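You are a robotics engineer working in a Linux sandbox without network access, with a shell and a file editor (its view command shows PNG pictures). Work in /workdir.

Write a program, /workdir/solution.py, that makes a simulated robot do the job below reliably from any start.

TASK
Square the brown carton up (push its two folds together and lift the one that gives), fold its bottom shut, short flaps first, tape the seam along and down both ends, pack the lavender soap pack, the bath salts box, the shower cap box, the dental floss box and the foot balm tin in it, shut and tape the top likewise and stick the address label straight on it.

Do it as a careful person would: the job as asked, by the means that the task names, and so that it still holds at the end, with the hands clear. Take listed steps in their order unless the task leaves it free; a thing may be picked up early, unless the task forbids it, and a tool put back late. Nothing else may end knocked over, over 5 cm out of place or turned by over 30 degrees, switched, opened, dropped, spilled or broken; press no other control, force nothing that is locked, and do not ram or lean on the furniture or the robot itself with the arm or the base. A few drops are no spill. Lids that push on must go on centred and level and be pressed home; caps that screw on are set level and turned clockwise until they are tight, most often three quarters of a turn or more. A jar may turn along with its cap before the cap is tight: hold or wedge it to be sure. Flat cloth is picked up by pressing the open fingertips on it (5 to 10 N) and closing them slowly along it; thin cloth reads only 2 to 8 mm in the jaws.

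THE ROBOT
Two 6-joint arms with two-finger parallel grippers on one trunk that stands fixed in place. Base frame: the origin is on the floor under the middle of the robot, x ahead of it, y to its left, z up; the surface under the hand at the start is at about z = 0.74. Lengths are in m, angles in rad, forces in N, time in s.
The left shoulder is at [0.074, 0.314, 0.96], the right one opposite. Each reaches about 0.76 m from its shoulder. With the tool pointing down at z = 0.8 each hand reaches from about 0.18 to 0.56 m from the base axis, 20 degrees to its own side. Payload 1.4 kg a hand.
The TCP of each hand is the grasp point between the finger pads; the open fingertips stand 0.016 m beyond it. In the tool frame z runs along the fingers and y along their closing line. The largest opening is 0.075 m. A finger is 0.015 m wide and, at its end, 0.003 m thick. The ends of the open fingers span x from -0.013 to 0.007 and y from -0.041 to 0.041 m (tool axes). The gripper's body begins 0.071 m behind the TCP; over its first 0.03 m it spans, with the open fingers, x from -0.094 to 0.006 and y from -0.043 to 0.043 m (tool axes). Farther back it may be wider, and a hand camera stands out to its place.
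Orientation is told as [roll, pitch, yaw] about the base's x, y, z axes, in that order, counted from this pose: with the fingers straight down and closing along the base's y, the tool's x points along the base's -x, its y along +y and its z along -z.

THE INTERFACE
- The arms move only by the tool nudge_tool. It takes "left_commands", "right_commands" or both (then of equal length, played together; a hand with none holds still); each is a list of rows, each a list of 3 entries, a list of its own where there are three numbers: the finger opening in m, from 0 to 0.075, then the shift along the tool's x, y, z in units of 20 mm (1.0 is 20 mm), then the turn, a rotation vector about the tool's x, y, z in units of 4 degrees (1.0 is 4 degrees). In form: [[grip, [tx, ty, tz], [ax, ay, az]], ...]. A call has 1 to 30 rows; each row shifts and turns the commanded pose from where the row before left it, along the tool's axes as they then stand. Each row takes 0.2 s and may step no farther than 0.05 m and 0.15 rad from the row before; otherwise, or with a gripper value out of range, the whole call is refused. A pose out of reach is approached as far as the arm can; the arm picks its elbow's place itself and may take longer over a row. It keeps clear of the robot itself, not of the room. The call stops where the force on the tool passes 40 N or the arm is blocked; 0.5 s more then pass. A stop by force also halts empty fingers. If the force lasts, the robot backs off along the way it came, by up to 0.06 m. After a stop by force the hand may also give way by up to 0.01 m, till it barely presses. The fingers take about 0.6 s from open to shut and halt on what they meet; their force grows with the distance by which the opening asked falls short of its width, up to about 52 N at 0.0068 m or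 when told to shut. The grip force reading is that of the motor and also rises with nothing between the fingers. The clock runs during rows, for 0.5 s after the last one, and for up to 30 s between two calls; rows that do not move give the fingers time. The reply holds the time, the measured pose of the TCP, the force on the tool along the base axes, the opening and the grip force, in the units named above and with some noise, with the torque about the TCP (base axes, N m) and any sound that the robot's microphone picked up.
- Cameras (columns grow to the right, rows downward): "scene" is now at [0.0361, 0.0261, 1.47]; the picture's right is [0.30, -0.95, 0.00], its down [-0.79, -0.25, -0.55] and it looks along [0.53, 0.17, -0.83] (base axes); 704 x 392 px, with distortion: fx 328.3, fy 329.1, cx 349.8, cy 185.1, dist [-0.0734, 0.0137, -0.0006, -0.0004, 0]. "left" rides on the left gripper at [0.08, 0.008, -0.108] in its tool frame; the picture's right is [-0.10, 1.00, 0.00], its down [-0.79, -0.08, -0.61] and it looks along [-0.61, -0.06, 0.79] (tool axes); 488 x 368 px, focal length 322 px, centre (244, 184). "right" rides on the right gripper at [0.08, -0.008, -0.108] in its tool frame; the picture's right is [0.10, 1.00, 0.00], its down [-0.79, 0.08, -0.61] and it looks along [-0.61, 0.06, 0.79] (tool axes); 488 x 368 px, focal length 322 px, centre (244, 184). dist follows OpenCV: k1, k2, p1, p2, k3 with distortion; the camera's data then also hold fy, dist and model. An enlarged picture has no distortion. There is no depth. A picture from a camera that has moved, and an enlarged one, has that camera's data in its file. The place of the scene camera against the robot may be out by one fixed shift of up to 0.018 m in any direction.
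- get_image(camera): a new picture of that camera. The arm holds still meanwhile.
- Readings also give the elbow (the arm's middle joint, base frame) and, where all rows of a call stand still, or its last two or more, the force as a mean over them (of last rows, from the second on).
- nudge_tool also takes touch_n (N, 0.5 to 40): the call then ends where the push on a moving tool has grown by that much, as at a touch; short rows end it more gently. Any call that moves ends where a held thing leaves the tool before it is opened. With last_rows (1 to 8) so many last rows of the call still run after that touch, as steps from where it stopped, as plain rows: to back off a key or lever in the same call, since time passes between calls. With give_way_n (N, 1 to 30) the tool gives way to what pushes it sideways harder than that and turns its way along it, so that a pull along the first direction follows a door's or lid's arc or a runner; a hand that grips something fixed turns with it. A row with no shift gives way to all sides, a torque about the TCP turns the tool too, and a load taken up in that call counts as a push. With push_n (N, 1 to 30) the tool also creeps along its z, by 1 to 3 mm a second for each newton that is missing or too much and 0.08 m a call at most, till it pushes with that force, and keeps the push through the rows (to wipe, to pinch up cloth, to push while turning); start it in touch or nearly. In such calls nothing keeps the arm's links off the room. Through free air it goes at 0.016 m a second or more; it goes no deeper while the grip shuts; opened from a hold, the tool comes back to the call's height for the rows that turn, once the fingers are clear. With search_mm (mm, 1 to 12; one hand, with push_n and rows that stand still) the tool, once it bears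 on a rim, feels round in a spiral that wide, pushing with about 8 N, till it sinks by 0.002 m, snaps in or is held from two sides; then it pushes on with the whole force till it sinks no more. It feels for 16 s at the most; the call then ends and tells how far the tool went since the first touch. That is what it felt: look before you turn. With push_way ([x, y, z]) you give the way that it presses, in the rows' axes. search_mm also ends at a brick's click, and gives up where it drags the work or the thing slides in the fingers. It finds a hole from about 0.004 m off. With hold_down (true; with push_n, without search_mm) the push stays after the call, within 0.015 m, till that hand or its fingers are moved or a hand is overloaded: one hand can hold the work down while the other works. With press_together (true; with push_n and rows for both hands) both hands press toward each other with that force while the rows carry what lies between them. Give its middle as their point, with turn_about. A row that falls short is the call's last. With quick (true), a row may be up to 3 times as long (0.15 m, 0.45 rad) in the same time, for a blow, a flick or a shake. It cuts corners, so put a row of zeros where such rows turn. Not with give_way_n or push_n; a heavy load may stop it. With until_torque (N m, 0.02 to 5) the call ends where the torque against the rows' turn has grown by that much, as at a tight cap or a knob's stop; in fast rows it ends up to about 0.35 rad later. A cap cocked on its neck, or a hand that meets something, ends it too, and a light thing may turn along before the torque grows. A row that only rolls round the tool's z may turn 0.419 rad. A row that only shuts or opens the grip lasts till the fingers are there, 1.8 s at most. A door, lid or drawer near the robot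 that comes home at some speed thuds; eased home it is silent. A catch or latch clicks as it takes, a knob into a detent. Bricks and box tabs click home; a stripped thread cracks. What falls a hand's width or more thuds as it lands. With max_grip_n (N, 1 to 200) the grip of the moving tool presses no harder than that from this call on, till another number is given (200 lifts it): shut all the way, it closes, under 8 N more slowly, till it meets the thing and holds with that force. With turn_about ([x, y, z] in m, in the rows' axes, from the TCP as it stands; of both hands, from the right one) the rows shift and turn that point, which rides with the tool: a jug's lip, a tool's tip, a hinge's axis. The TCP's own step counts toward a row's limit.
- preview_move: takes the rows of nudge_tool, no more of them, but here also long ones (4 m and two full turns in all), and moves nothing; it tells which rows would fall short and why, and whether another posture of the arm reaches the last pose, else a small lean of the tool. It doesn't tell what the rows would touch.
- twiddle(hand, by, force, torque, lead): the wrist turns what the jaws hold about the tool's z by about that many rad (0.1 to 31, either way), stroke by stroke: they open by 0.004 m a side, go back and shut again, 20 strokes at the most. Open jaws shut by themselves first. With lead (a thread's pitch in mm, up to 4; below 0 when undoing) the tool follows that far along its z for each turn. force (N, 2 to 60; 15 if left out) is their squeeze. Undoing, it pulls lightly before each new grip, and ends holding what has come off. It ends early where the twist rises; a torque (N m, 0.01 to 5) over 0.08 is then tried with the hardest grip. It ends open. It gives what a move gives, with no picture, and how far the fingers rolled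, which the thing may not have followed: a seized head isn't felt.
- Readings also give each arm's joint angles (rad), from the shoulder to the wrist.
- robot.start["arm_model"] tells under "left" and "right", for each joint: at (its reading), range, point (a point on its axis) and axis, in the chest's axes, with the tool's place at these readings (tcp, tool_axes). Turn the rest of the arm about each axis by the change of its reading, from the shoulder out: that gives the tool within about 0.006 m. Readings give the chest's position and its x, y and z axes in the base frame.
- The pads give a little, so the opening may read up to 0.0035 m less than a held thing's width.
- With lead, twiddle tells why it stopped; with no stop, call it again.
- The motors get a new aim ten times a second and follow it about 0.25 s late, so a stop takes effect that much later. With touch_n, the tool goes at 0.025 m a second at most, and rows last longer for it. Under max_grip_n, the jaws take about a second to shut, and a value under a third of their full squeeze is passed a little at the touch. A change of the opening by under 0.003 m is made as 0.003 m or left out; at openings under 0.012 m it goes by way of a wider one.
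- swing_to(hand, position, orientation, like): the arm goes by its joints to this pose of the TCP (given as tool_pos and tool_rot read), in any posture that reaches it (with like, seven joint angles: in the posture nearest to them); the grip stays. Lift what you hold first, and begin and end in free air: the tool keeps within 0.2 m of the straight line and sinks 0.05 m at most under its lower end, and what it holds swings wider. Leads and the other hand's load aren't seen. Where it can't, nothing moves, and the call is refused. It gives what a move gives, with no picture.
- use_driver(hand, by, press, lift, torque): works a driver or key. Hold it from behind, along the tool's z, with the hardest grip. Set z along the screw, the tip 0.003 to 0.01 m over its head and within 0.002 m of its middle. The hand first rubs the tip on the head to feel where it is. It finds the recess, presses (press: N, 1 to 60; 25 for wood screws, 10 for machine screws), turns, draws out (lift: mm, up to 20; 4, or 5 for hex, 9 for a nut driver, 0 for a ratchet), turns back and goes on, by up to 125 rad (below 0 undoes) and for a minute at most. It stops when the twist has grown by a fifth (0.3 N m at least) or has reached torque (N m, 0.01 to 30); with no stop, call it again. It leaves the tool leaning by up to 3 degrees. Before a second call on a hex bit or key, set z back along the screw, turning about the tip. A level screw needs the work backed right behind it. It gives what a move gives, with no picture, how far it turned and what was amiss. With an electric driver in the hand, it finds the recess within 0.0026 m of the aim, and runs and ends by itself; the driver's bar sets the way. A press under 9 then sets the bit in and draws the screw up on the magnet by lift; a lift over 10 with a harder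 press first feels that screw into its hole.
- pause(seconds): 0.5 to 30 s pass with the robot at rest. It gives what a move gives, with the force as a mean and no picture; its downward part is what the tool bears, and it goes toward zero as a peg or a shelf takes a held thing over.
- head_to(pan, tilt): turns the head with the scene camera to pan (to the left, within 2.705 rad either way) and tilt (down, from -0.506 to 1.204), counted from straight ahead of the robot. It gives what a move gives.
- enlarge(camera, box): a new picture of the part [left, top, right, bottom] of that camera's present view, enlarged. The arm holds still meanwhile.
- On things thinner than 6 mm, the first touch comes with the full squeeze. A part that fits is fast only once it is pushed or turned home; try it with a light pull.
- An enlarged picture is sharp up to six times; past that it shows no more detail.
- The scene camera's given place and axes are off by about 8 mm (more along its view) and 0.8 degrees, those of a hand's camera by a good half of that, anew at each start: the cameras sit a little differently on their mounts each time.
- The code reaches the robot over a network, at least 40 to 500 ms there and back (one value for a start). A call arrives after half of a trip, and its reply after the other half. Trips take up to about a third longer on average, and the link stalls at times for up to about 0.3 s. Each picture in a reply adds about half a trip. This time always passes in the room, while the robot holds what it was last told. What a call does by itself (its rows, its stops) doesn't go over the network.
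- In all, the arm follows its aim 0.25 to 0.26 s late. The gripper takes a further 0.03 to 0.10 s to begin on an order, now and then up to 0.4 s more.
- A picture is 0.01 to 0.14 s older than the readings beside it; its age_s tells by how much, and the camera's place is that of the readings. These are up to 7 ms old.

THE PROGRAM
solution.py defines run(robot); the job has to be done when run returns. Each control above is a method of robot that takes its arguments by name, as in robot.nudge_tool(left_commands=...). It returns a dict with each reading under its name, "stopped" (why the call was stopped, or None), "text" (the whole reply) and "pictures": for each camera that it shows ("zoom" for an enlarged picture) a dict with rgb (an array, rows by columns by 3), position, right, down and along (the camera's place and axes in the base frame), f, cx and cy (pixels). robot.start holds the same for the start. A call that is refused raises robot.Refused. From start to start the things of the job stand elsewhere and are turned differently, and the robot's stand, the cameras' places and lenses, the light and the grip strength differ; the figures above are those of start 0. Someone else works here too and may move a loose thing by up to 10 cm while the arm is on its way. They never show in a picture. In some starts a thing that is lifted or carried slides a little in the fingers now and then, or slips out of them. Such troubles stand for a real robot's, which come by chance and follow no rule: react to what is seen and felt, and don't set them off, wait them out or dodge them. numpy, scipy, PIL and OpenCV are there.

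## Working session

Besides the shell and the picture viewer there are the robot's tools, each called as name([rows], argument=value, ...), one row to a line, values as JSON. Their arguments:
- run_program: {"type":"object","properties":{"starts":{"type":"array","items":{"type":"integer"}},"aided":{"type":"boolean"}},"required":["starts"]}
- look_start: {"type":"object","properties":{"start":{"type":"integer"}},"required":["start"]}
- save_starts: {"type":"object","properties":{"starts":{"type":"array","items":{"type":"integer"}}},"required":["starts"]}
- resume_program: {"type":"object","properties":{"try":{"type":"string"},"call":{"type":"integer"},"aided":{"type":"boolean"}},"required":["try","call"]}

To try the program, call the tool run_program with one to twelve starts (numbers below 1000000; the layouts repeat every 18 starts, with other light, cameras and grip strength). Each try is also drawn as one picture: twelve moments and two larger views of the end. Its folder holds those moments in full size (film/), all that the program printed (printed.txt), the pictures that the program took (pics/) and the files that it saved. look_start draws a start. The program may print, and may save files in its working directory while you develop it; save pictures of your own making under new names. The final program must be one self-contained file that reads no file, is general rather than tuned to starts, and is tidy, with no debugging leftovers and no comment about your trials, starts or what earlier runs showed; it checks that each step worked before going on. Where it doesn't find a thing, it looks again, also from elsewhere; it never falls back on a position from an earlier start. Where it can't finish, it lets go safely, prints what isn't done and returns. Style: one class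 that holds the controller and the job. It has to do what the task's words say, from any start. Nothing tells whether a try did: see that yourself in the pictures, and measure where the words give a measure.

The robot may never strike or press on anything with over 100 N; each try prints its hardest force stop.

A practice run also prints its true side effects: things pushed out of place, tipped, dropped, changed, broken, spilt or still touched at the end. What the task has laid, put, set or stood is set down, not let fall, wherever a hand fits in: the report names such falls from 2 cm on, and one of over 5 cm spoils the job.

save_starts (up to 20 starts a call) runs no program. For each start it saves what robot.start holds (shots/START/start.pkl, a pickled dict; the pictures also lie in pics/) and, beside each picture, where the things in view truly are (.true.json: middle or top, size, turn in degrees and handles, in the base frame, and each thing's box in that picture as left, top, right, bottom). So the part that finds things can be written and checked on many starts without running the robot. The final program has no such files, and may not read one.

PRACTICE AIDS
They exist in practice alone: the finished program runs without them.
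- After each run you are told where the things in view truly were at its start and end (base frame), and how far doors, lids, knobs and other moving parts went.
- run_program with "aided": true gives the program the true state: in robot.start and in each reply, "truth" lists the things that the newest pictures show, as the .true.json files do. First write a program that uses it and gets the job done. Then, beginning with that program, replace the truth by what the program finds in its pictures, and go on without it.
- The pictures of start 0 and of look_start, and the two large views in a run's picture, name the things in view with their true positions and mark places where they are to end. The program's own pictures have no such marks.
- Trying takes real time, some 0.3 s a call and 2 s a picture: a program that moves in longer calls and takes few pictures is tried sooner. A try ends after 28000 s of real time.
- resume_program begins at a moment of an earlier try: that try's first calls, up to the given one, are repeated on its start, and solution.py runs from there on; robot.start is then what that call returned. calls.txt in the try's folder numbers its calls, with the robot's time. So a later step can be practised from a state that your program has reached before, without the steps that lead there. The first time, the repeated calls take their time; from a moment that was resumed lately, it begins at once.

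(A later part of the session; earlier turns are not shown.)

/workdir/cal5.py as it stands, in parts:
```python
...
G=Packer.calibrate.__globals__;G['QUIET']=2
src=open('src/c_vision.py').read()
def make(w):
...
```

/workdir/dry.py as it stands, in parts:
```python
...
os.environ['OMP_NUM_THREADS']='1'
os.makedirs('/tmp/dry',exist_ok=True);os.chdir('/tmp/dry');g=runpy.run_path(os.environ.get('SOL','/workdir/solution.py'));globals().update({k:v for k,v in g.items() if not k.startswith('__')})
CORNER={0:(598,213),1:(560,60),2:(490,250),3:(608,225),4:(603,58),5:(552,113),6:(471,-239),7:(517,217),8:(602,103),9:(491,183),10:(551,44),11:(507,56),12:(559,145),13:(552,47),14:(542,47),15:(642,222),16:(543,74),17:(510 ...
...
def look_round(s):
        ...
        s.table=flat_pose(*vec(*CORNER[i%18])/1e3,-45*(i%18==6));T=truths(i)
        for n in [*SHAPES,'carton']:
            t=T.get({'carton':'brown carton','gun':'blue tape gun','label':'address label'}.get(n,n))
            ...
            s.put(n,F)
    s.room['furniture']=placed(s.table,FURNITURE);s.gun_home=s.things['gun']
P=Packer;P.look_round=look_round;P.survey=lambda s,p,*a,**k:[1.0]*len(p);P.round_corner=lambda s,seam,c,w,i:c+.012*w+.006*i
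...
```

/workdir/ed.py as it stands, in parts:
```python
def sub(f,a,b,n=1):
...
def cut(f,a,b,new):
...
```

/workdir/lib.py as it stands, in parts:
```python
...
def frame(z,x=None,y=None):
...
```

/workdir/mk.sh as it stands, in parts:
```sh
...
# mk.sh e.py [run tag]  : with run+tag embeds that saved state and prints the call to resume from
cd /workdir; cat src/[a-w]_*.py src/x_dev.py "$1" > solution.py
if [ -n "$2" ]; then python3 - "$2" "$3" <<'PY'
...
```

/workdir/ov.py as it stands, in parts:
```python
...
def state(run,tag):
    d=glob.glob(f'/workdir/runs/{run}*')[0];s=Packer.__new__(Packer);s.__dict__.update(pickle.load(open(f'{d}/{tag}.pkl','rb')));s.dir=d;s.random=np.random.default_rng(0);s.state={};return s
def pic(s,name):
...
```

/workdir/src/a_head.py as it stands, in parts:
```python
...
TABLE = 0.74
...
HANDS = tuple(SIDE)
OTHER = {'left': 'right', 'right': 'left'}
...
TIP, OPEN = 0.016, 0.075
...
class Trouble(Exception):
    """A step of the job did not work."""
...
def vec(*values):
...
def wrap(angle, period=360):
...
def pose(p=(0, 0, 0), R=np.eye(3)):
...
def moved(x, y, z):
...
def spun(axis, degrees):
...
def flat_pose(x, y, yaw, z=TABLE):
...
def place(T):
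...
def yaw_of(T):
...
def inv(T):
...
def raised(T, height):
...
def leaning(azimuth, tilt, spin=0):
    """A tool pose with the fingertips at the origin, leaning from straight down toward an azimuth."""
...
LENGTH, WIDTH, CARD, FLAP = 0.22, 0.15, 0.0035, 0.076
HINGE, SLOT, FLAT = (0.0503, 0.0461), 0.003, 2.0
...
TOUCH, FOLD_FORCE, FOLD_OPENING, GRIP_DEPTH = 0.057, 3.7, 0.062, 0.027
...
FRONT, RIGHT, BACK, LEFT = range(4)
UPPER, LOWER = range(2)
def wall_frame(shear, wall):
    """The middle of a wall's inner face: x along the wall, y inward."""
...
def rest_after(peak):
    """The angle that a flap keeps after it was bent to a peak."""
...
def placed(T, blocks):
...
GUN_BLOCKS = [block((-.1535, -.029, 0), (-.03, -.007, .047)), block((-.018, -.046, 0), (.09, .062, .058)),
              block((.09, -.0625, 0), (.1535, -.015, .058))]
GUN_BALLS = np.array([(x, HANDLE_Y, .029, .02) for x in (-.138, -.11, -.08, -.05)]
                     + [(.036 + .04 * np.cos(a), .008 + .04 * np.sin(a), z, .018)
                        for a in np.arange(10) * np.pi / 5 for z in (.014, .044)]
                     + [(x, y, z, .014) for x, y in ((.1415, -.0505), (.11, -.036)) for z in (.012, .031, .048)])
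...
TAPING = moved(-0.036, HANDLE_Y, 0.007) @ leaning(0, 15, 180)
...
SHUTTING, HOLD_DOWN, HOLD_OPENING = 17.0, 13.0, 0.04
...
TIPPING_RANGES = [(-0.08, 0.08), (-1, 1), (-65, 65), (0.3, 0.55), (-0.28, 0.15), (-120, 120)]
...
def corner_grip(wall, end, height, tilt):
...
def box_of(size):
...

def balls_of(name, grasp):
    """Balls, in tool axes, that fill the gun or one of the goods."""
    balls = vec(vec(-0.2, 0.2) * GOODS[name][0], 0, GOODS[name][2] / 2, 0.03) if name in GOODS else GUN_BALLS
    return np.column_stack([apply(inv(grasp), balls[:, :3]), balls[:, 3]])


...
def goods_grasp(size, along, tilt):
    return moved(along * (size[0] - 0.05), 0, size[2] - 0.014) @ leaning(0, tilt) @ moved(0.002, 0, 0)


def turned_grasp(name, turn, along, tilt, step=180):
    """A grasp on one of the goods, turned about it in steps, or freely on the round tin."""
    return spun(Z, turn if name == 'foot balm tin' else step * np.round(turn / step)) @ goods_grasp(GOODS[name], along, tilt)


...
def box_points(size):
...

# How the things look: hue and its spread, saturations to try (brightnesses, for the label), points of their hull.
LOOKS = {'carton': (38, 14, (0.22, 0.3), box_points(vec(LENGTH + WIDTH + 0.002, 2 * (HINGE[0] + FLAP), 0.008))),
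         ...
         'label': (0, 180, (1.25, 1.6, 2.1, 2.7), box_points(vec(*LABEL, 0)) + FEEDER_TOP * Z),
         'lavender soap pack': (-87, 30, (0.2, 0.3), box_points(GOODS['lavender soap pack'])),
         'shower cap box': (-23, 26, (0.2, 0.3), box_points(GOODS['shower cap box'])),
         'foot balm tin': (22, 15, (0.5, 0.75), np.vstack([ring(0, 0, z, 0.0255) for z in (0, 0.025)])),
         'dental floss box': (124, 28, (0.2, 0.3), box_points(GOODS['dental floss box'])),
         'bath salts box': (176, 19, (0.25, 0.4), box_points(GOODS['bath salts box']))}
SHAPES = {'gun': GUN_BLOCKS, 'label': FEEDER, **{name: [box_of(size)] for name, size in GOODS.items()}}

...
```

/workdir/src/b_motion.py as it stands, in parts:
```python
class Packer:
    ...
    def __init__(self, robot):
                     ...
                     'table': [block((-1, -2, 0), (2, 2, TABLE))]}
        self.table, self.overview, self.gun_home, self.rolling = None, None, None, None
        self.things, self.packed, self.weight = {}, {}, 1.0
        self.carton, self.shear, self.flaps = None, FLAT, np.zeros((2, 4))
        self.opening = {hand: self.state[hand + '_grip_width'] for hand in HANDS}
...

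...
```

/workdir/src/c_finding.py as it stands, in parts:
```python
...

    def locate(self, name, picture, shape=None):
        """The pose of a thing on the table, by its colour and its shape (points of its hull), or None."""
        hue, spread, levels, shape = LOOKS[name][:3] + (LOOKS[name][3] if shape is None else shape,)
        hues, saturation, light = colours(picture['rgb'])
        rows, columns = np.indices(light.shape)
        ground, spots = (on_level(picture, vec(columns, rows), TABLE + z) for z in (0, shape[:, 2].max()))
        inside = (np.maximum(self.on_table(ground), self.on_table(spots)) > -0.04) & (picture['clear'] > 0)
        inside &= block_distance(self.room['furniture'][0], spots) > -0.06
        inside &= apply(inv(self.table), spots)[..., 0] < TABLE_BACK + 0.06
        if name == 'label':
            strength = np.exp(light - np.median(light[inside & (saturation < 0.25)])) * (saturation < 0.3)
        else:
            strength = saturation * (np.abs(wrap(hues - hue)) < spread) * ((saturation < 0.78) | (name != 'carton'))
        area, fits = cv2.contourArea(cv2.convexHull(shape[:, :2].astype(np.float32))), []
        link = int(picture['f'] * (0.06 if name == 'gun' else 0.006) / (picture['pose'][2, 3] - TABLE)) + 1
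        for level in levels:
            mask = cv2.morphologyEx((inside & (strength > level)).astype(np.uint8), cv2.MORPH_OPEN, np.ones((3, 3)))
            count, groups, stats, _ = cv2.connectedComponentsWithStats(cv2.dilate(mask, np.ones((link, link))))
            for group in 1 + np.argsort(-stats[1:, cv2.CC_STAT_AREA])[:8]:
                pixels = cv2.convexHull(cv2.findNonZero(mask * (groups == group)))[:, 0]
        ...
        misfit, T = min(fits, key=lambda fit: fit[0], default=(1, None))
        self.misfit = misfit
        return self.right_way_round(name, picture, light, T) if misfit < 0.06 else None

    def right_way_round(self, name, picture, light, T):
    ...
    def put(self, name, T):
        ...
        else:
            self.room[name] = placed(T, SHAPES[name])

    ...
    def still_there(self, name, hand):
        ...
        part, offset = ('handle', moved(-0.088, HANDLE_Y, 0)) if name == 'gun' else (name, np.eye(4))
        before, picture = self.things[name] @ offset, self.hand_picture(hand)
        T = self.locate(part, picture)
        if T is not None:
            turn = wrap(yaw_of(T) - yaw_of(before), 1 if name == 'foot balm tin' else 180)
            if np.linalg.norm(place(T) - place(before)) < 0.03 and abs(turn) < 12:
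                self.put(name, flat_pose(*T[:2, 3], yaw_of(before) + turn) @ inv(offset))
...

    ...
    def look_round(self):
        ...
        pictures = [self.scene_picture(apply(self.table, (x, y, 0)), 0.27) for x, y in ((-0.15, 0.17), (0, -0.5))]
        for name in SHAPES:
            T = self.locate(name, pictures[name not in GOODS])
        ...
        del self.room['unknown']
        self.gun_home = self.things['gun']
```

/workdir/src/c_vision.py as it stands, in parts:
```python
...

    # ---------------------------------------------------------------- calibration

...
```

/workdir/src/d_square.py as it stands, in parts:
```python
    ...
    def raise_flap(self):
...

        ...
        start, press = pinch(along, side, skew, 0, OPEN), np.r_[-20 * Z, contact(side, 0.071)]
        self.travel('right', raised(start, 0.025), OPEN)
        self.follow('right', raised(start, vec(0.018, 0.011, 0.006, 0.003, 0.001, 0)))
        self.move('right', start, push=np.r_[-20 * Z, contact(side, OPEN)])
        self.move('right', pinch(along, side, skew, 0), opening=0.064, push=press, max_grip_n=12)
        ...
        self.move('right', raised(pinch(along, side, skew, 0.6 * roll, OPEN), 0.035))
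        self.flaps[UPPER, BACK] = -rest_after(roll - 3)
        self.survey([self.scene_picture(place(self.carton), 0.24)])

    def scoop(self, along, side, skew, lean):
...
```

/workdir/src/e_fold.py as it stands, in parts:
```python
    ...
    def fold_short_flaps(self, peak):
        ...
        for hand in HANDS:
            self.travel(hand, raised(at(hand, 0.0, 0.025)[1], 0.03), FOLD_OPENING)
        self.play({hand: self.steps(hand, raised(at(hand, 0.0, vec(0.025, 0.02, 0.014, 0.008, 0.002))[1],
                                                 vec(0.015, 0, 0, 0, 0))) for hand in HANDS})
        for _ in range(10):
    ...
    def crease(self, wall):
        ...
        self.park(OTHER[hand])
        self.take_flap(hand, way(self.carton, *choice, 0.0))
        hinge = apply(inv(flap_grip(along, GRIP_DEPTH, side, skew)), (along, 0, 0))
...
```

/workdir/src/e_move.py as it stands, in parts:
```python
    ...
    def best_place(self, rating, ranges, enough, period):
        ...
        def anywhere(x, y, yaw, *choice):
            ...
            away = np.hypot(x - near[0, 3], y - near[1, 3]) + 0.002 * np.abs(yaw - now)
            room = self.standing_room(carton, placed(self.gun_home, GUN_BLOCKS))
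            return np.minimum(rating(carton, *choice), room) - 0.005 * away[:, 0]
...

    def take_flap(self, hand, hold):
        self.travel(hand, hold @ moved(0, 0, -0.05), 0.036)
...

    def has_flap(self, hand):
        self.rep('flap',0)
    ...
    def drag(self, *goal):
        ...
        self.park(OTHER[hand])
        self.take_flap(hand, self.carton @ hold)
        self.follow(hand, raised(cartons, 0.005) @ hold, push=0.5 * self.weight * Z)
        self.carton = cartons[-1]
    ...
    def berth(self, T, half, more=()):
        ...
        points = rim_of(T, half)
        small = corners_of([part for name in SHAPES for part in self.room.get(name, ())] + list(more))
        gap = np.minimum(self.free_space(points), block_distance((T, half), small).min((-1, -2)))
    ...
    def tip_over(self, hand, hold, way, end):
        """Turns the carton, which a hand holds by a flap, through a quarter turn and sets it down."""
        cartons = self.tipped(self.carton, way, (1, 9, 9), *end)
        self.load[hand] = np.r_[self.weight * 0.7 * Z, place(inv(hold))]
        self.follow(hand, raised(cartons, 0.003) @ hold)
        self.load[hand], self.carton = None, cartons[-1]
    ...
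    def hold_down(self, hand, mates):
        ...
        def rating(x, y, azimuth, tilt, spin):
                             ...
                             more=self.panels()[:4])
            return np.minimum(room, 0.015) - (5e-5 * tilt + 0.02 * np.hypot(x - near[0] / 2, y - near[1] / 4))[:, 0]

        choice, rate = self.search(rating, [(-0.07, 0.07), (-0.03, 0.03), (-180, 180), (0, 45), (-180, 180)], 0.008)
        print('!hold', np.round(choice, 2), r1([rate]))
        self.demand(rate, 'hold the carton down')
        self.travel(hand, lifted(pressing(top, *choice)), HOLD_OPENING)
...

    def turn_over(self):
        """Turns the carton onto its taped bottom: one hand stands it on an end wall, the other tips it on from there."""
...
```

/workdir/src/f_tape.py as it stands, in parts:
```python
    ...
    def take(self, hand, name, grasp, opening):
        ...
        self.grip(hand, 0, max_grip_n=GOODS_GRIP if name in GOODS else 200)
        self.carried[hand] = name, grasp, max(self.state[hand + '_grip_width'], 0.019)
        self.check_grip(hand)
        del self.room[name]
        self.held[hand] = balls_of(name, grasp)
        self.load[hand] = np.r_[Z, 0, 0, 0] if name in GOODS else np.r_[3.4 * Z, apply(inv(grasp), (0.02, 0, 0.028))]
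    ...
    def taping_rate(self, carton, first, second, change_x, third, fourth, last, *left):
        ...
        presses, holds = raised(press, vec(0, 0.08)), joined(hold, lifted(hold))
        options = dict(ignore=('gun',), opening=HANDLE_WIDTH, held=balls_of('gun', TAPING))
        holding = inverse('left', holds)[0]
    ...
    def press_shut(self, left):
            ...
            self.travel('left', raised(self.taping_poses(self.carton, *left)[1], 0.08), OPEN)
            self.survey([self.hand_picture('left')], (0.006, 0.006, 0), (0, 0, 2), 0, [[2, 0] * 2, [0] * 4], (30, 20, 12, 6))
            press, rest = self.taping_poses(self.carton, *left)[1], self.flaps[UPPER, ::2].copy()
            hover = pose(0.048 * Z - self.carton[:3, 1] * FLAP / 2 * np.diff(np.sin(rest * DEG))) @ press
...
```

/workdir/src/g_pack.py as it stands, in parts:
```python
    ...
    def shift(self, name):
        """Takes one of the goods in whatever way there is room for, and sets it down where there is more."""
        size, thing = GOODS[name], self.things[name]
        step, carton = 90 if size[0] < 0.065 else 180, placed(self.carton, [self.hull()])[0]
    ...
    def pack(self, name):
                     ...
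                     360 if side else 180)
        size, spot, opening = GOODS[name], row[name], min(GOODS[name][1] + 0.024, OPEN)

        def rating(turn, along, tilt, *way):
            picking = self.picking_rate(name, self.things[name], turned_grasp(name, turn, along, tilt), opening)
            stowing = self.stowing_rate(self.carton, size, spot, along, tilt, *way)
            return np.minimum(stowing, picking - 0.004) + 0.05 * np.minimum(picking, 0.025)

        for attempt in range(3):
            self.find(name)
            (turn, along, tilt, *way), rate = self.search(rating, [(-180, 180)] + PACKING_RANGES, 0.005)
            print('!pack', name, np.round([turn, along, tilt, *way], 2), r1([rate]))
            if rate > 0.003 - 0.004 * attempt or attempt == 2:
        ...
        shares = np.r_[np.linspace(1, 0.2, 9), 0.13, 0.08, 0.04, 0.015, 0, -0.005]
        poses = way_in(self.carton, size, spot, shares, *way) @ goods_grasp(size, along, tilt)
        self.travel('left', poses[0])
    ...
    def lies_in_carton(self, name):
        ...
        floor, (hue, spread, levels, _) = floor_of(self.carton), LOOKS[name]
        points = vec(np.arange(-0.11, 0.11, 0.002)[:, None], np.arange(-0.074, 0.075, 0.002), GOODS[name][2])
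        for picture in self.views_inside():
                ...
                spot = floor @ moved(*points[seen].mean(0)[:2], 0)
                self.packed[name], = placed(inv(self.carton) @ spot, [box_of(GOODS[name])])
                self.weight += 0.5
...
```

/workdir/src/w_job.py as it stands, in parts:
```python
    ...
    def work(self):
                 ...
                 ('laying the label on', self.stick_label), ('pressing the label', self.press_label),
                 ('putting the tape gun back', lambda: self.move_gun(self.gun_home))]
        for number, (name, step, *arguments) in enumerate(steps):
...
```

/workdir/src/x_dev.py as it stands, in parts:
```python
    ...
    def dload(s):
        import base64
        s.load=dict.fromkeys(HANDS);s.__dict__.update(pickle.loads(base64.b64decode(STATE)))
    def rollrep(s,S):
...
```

```bash
cd /workdir && cat > /tmp/p1.py <<'EOF'
import sys; sys.path.insert(0,'/workdir')
from ed import *
# ---- flap grips with a last look
cut('e_move.py','    def take_flap(','    def has_flap','''    def glance(self, hand):
        """Corrects the carton's place by a picture from the hand that is about to touch it."""
        before, picture = self.carton, self.hand_picture(hand)
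        share, = self.survey([picture], (0.008, 0.008, 0), (0, 0, 2.5), reaches=(40, 30, 20, 12, 6, 3))
        print('!glance', hand, r1(place(inv(before) @ self.carton)), r1([share], 100))
        if share < 0.6:
            self.carton = before

    def take_flap(self, hand, hold):
        """Grips a flap at a hold that is given in the carton's frame."""
        self.travel(hand, self.carton @ hold @ moved(0, 0, -0.05), 0.04)
        self.glance(hand)
        self.follow(hand, self.carton @ hold @ moved(0, 0, vec(-0.046, -0.042, -0.036, -0.028, -0.018, -0.008, 0)))
        self.grip(hand, 0, max_grip_n=200)
        self.check_flap(hand)

''')
sub('e_move.py','''        self.take_flap(hand, self.carton @ hold)
        self.follow(hand, raised(cartons, 0.005) @ hold''','''        self.take_flap(hand, hold)
        cartons = pose(np.linspace(place(self.carton - cartons[0]), 0, len(cartons))) @ cartons
        self.follow(hand, raised(cartons, 0.005) @ hold''')
sub('e_fold.py','self.take_flap(hand, way(self.carton, *choice, 0.0))','self.take_flap(hand, way(np.eye(4), *choice, 0.0))')
sub('f_tape.py','''            self.survey([self.hand_picture('left')], (0.006, 0.006, 0), (0, 0, 2), 0, [[2, 0] * 2, [0] * 4], (30, 20, 12, 6))
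''','''            self.glance('left')
''')
# ---- turning over
sub('e_move.py','''        cartons = self.tipped(self.carton, way, (1, 9, 9), *end)
''','''        cartons = self.tipped(self.carton, way, (1, 9, 9), *end)
        self.stands = [cartons[-1], self.carton]
''')
sub('b_motion.py',"self.things, self.packed, self.weight = {}, {}, 1.0","self.things, self.homes, self.packed, self.sizes, self.weight = {}, {}, {}, dict(GOODS), 1.0")
sub('b_motion.py',"self.table, self.overview, self.gun_home, self.rolling = None, None, None, None","self.table, self.overview, self.rolling = None, None, None")
sub('b_motion.py',"self.carton, self.shear, self.flaps = None, FLAT, np.zeros((2, 4))","self.carton, self.shear, self.flaps, self.stands = None, FLAT, np.zeros((2, 4)), []")
sub('c_finding.py',"        self.gun_home = self.things['gun']\n","\n")
sub('e_move.py',"placed(self.gun_home, GUN_BLOCKS)","placed(self.homes['gun'], GUN_BLOCKS)")
sub('w_job.py',"self.move_gun(self.gun_home)","self.move_gun(self.homes['gun'])")
sub('e_move.py',"0.02 * np.hypot(x - near[0] / 2, y - near[1] / 4))[:, 0]","0.02 * np.abs(x - near[0] / 2) + 0.1 * np.abs(y - 0.7 * near[1]))[:, 0]")
sub('e_move.py',"[(-0.07, 0.07), (-0.03, 0.03), (-180, 180), (0, 45), (-180, 180)], 0.008)","[(-0.08, 0.08), (-0.055, 0.055), (-180, 180), (0, 55), (-180, 180)], 0.005)")
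sub('e_move.py',"self.demand(rate, 'hold the carton down')","self.demand(rate + 0.01, 'hold the carton down')")
cut('e_move.py','    def turn_over(self',None,'''    def stand_on_end(self):
        """One hand holds the carton down; the other reaches in at a lower long flap's end, tips it by that and keeps hold."""
        rate, hand, wall, end, choice = self.plan_turning()
        print('!end', r1([rate]), hand, wall, end, np.round(choice, 2))
        self.demand(rate, 'turn the carton over')
        hold, outward = corner_grip(wall, end, *choice[:2]), (self.carton @ wall_frame(90.0, wall))[:3, 0] * end
        gaps, mate = np.linspace(0.045, 0, 10), OTHER[hand]
        entry, pushes = pose(np.outer(gaps, outward)), np.outer(np.clip(1 - gaps / 0.025, 0, 1), -3.5 * outward)
        self.travel(hand, entry[0] @ self.carton @ hold, 0.028)
        self.hold_down(mate, entry[[0, -1, -1]] @ self.carton @ hold)
        self.glance(hand)
        self.play({hand: self.steps(hand, entry @ self.carton @ hold, push=pushes),
                   mate: self.steps(mate, [self.aimed(mate)] * len(gaps), push=-pushes - HOLD_DOWN * Z)})
        self.follow(hand, [self.aimed(hand)] * 2, 0, push=pushes[-1], max_grip_n=200)
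        self.play({hand: self.steps(hand, [self.aimed(hand)]), mate: self.steps(mate, [self.aimed(mate)], push=-HOLD_DOWN * Z)})
        if not self.has_flap(hand):
            self.follow(hand, entry[::-1] @ self.aimed(hand), 0.012)
        self.ease_off(mate)
        self.park(mate)
        self.check_flap(hand)
        self.tip_over(hand, hold, end * (1 - wall), choice[2:5])
        return hand

    def stand_upright(self, holder):
        """Takes the carton, which stands on its end, over from the hand that may still hold it, and tips it upright."""
        way = np.sign(self.carton[2, 0])

        def best(hand, wall):
            choice, rate = self.search(lambda *choice: self.upright_rate(hand, wall, self.carton, way, self.aimed(OTHER[hand]), *choice),
                                       TIPPING_RANGES, 0.004)
            return rate, hand, wall, choice

        for attempt in range(4):
            self.survey([self.scene_picture(place(self.carton), 0.24)], (0.012, 0.012, 0), (1, 1, 5), 0, [[3, 8] * 2, [0] * 4],
                        (30, 20, 12, 6, 3, 3))
            options = [best(hand, wall) for hand in HANDS if hand != holder for wall in (FRONT, BACK)]
            rate, hand, wall, choice = max(options, key=lambda option: option[0])
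            print('!upright', r1([rate]), hand, wall, np.round(choice, 2))
            hold = self.flap_hold(wall, *choice[:3])
            with suppress(Trouble):
                self.take_flap(hand, hold)
                break
            print('?handover')
            self.leave_flap(hand)
            self.park(hand)
        if holder:
            self.leave_flap(holder, 0.07)
            self.park(holder)
        self.check_flap(hand)
        self.tip_over(hand, hold, way, choice[3:])
        self.leave_flap(hand)

    def turn_over(self):
        """Turns the carton onto its taped bottom in two quarter turns, from however it stands by now."""
        if self.is_shut():
            self.carton, self.shear, self.flaps = self.carton @ spun(Y, 180), 90.0, np.array([[0.0] * 4, [90.0] * 4])
        for self.carton in self.stands:
            with suppress(Trouble):
                self.look_over()
                break
        holder = self.stand_on_end() if self.carton[2, 2] < -0.5 else None
        if self.carton[2, 2] < 0.5:
            self.stand_upright(holder)
        self.carton = flat_pose(*self.carton[:2, 3], yaw_of(self.carton), TABLE + HINGE[0] + CARD / 2)
        self.look_over(0, 6)

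''')
# ---- goods lying on any face
sub('a_head.py','''def balls_of(name, grasp):
    """Balls, in tool axes, that fill the gun or one of the goods."""
    balls = vec(vec(-0.2, 0.2) * GOODS[name][0], 0, GOODS[name][2] / 2, 0.03) if name in GOODS else GUN_BALLS
''','''def balls_of(grasp, size=None):
    """Balls, in tool axes, that fill the gun or a thing of a size."""
    balls = GUN_BALLS if size is None else vec(vec(-0.2, 0.2) * size[0], 0, size[2] / 2, 0.03)
''')
sub('f_tape.py',"balls_of(name, grasp)","balls_of(grasp, self.sizes.get(name))")
sub('f_tape.py',"balls_of('gun', TAPING)","balls_of(TAPING)")
sub('a_head.py',"0, size[2] - 0.014) @ leaning(0, tilt)","0, min(size[2] - 0.014, 0.024)) @ leaning(0, tilt)")
sub('a_head.py','''def turned_grasp(name, turn, along, tilt, step=180):
    """A grasp on one of the goods, turned about it in steps, or freely on the round tin."""
    return spun(Z, turn if name == 'foot balm tin' else step * np.round(turn / step)) @ goods_grasp(GOODS[name], along, tilt)
''','''def turned_grasp(size, turn, along, tilt, step=180):
    """A grasp on one of the goods, turned about it in steps, or freely if it is round."""
    return spun(Z, turn if size[0] == size[1] else step * np.round(turn / step)) @ goods_grasp(size, along, tilt)
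''')
sub('a_head.py','''# How the things look''','''def hull_of(name, size):
    """Points of the hull of one of the goods that lies so as to have a size."""
    if name != 'foot balm tin':
        return box_points(size)
    tin = np.vstack([ring(0, 0, z * size.min(), size[0] / 2) for z in (-0.5, 0.5)])
    return (tin if size[0] == size[1] else tin[:, [0, 2, 1]]) + size[2] / 2 * Z


# How the things look''')
sub('a_head.py',"""box_points(GOODS['lavender soap pack'])),""","None),")
sub('a_head.py',"""box_points(GOODS['shower cap box'])),""","None),")
sub('a_head.py',"""np.vstack([ring(0, 0, z, 0.0255) for z in (0, 0.025)])),""","None),")
sub('a_head.py',"""box_points(GOODS['dental floss box'])),""","None),")
sub('a_head.py',"""box_points(GOODS['bath salts box']))}""","None)}")
sub('a_head.py',"""SHAPES = {'gun': GUN_BLOCKS, 'label': FEEDER, **{name: [box_of(size)] for name, size in GOODS.items()}}""","""SHAPES = {'gun': GUN_BLOCKS, 'label': FEEDER}
THINGS = [*SHAPES, *GOODS]""")
sub('c_finding.py',"for name in SHAPES:","for name in THINGS:")
sub('e_move.py',"for name in SHAPES for part","for name in THINGS for part")
sub('c_finding.py','''            self.room[name] = placed(T, SHAPES[name])''','''            self.room[name] = placed(T, SHAPES.get(name) or [box_of(self.sizes[name])])''')
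sub('c_finding.py','''    def locate(self, name, picture, shape=None):
        """The pose of a thing on the table, by its colour and its shape (points of its hull), or None."""
        hue, spread, levels, shape = LOOKS[name][:3] + (LOOKS[name][3] if shape is None else shape,)
''','''    def locate(self, name, picture, shape=None):
        """The pose of a thing on the table, or None. Goods that have been gripped may have fallen onto another face."""
        if name not in GOODS:
            misfit, T = self.match(name, picture, LOOKS[name][3] if shape is None else shape)
        else:
            sizes = [self.sizes[name]] + [GOODS[name][k] for k in ([0, 1, 2], [0, 2, 1], [1, 2, 0]) if name in self.homes]
            fits = [self.match(name, picture, hull_of(name, size)) for size in sizes]
            best = np.argmin([misfit * (1.4 if k else 1) for k, (misfit, _) in enumerate(fits)])
            misfit, T = fits[best]
            if misfit < 0.06:
                self.sizes[name] = sizes[best]
            if best: print('?face', name, r1(sizes[best]), r1([f[0] for f in fits]))
        self.misfit = misfit
        return T if misfit < 0.06 else None

    def match(self, name, picture, shape):
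        """The misfit and the pose with which a shape (points of its hull) best covers a patch of a thing's colour."""
        hue, spread, levels, _ = LOOKS[name]
''')
sub('c_finding.py','''        self.misfit = misfit
        return self.right_way_round(name, picture, light, T) if misfit < 0.06 else None
''','''        return misfit, T if T is None else self.right_way_round(name, picture, light, T)
''')
sub('c_finding.py','''        before, picture = self.things[name] @ offset, self.hand_picture(hand)
        T = self.locate(part, picture)
        if T is not None:
            turn = wrap(yaw_of(T) - yaw_of(before), 1 if name == 'foot balm tin' else 180)
''','''        before, size, picture = self.things[name] @ offset, self.sizes.get(name, Y), self.hand_picture(hand)
        T = self.locate(part, picture)
        if T is not None and self.sizes.get(name, Y) is size:
            turn = wrap(yaw_of(T) - yaw_of(before), 1 if size[0] == size[1] else 180)
''')
sub('f_tape.py','''        self.carried[hand] = name, grasp, max(self.state[hand + '_grip_width'], 0.019)
        self.check_grip(hand)
''','''        self.carried[hand] = name, grasp, max(self.state[hand + '_grip_width'], 0.017)
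        self.check_grip(hand)
        self.homes.setdefault(name, self.things[name])
''')
s=open('/workdir/src/g_pack.py').read()
s=s.replace("size, thing = GOODS[name], self.things[name]","size, thing = self.sizes[name], self.things[name]").replace("turned_grasp(name,","turned_grasp(size,")
s=s.replace('''        size, spot, opening = GOODS[name], row[name], min(GOODS[name][1] + 0.024, OPEN)

        def rating(turn, along, tilt, *way):
            picking = self.picking_rate(name, self.things[name], turned_grasp(size, turn, along, tilt), opening)
            stowing = self.stowing_rate(self.carton, size, spot, along, tilt, *way)
''','''
        def rating(turn, along, tilt, *way):
            picking = self.picking_rate(name, self.things[name], turned_grasp(size, turn, along, tilt), opening)
            stowing = self.stowing_rate(self.carton, size, row[name], along, tilt, *way)
''').replace('''            self.find(name)
            (turn,''','''            self.find(name)
            size, opening = self.sizes[name], min(self.sizes[name][1] + 0.024, OPEN)
            (turn,''').replace("way_in(self.carton, size, spot, shares","way_in(self.carton, size, row[name], shares")
s=s.replace("0.002), GOODS[name][2])","0.002), self.sizes[name][2])").replace("[box_of(GOODS[name])]","[box_of(self.sizes[name])]")
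open('/workdir/src/g_pack.py','w').write(s)
s=open('/workdir/dry.py').read().replace("[*SHAPES,'carton']","[*THINGS,'carton']").replace(";s.gun_home=s.things['gun']","");open('/workdir/dry.py','w').write(s)
sub('x_dev.py',"s.load=dict.fromkeys(HANDS);s.__dict__.update(pickle.loads(base64.b64decode(STATE)))","s.load=dict.fromkeys(HANDS);s.stands=[];s.sizes=dict(GOODS);s.__dict__.update(pickle.loads(base64.b64decode(STATE)))\n        if 'gun_home' in s.__dict__: s.homes={'gun':s.gun_home}")
# ---- square_up: is the carton still there, did the flap rise
sub('d_square.py','''        self.travel('right', raised(start, 0.025), OPEN)
''','''        self.travel('right', raised(start, 0.025), OPEN)
        self.confirm()
''')
sub('d_square.py','''        self.flaps[UPPER, BACK] = -rest_after(roll - 3)
        self.survey([self.scene_picture(place(self.carton), 0.24)])
''','''        self.flaps[UPPER, BACK] = -rest_after(roll - 3)
        self.confirm()
''')
sub('e_fold.py','''            self.travel(hand, raised(at(hand, 0.0, 0.025)[1], 0.03), FOLD_OPENING)
''','''            self.travel(hand, raised(at(hand, 0.0, 0.025)[1], 0.03), FOLD_OPENING)
        self.confirm()
''')
sub('c_vision.py','''    # ---------------------------------------------------------------- calibration''','''    def confirm(self):
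        """Makes sure that the carton is still where it is thought to be."""
        before = self.carton
        share, = self.survey([self.scene_picture(place(self.carton), 0.24)], (0.006, 0.006, 0), (0, 0, 3))
        if share < 0.55:
            self.carton = before
            raise Trouble('the carton has been moved')

    # ---------------------------------------------------------------- calibration''')
EOF
python3 /tmp/p1.py; ./mk.sh e.py; sed -i 's/s.random=np.random.default_rng(0);s.state={};return s/s.random=np.random.default_rng(0);s.state={};s.__dict__.setdefault("sizes",dict(GOODS));s.__dict__.setdefault("homes",{"gun":s.__dict__.get("gun_home")});return s/' ov.py
cat > m8.py <<'EOF'
from ov import *
s=state('097_start0','s12');n='foot balm tin'
for f in ('485_left','504_zoom','507_zoom','508_zoom','512_left','516_left','520_zoom','521_zoom','525_left','528_left','547_zoom'):
    s.homes[n]=1;s.sizes[n]=GOODS[n];T=s.locate(n,pic(s,f));print(f,T is not None and (r1(T[:2,3]),round(yaw_of(T))),r1(s.sizes[n]),round(s.misfit*1e3))
for n,fs in (('lavender soap pack',('351_zoom','353_left')),('bath salts box',('366_zoom','368_left')),('shower cap box',('402_zoom','404_left','415_zoom','417_left')),('dental floss box',('430_zoom','432_left','454_zoom','457_left','469_zoom','471_left'))):
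  for f in fs:
    p=pic(s,f);print(n,f,r1([s.match(n,p,hull_of(n,GOODS[n][k]))[0] for k in([0,1,2],[0,2,1],[1,2,0])]))
EOF
python3 m8.py; ./dryall.sh 0 17
```

```text
485_left ([428, 466], -15) [51, 51, 25] 21
504_zoom False [51, 51, 25] 105
?face foot balm tin [51, 25, 51] [64, 64, 40, 40]
507_zoom ([428, 464], 92) [51, 25, 51] 40
508_zoom False [51, 51, 25] 79
512_left False [51, 51, 25] 62
516_left ([439, 463], 158) [51, 51, 25] 28
?face foot balm tin [51, 25, 51] [64, 64, 39, 39]
520_zoom ([428, 464], -87) [51, 25, 51] 39
521_zoom False [51, 51, 25] 78
525_left ([441, 472], 15) [51, 51, 25] 50
?face foot balm tin [51, 25, 51] [53, 53, 32, 32]
528_left ([429, 466], -89) [51, 25, 51] 32
?face foot balm tin [51, 25, 51] [79, 79, 36, 36]
547_zoom ([394, 350], -120) [51, 25, 51] 36
lavender soap pack 351_zoom [15, 39, 116]
lavender soap pack 353_left [24, 65, 22]
bath salts box 366_zoom [14, 25, 103]
bath salts box 368_left [26, 23, 63]
shower cap box 402_zoom [12, 69, 119]
shower cap box 404_left [17, 55, 47]
shower cap box 415_zoom [14, 134, 72]
shower cap box 417_left [23, 137, 82]
dental floss box 430_zoom [18, 119, 134]
dental floss box 432_left [28, 93, 84]
dental floss box 454_zoom [24, 111, 138]
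dental floss box 457_left [33, 80, 65]
dental floss box 469_zoom [21, 76, 72]
dental floss box 471_left [29, 93, 86]
0 calls 436 cpu 93 drags 10 gaps 2 
17 calls 426 cpu 99 drags 7 gaps 9 
```

```bash
cd /workdir && cat e.py && cat mk.sh && wc -l src/*.py && ls runs | tail -5
```

```text
TRIES=3;QUIET=2
def run(robot): s=go(robot)
#!/bin/bash
# mk.sh e.py [run tag]  : with run+tag embeds that saved state and prints the call to resume from
cd /workdir; cat src/[a-w]_*.py src/x_dev.py "$1" > solution.py
if [ -n "$2" ]; then python3 - "$2" "$3" <<'PY'
import sys,glob,base64,pickle,re
d=glob.glob('/workdir/runs/'+sys.argv[1]+'*')[0];f=glob.glob(d+'/**/'+sys.argv[2]+'.pkl',recursive=True)[0];b=open(f,'rb').read()
open('/workdir/solution.py','a').write('\nSTATE=%r\n'%base64.b64encode(b))
c=pickle.loads(b)['_clock'];print(d,c,[l.strip()[:70] for l in open(d+'/calls.txt') if 'pause' in l and any(abs(float(x)-c)<.8 for x in re.findall(r'\d+\.\d+',l))])
PY
fi
python3 -m py_compile solution.py
   617 src/a_head.py
   271 src/b_motion.py
   175 src/c_finding.py
   198 src/c_vision.py
   243 src/d_square.py
    95 src/e_fold.py
   296 src/e_move.py
   213 src/f_tape.py
   109 src/g_pack.py
    85 src/h_label.py
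    51 src/w_job.py
    85 src/x_dev.py
  2438 total
095_start4
096_start0
096_start5
097_start0
097_start5
```

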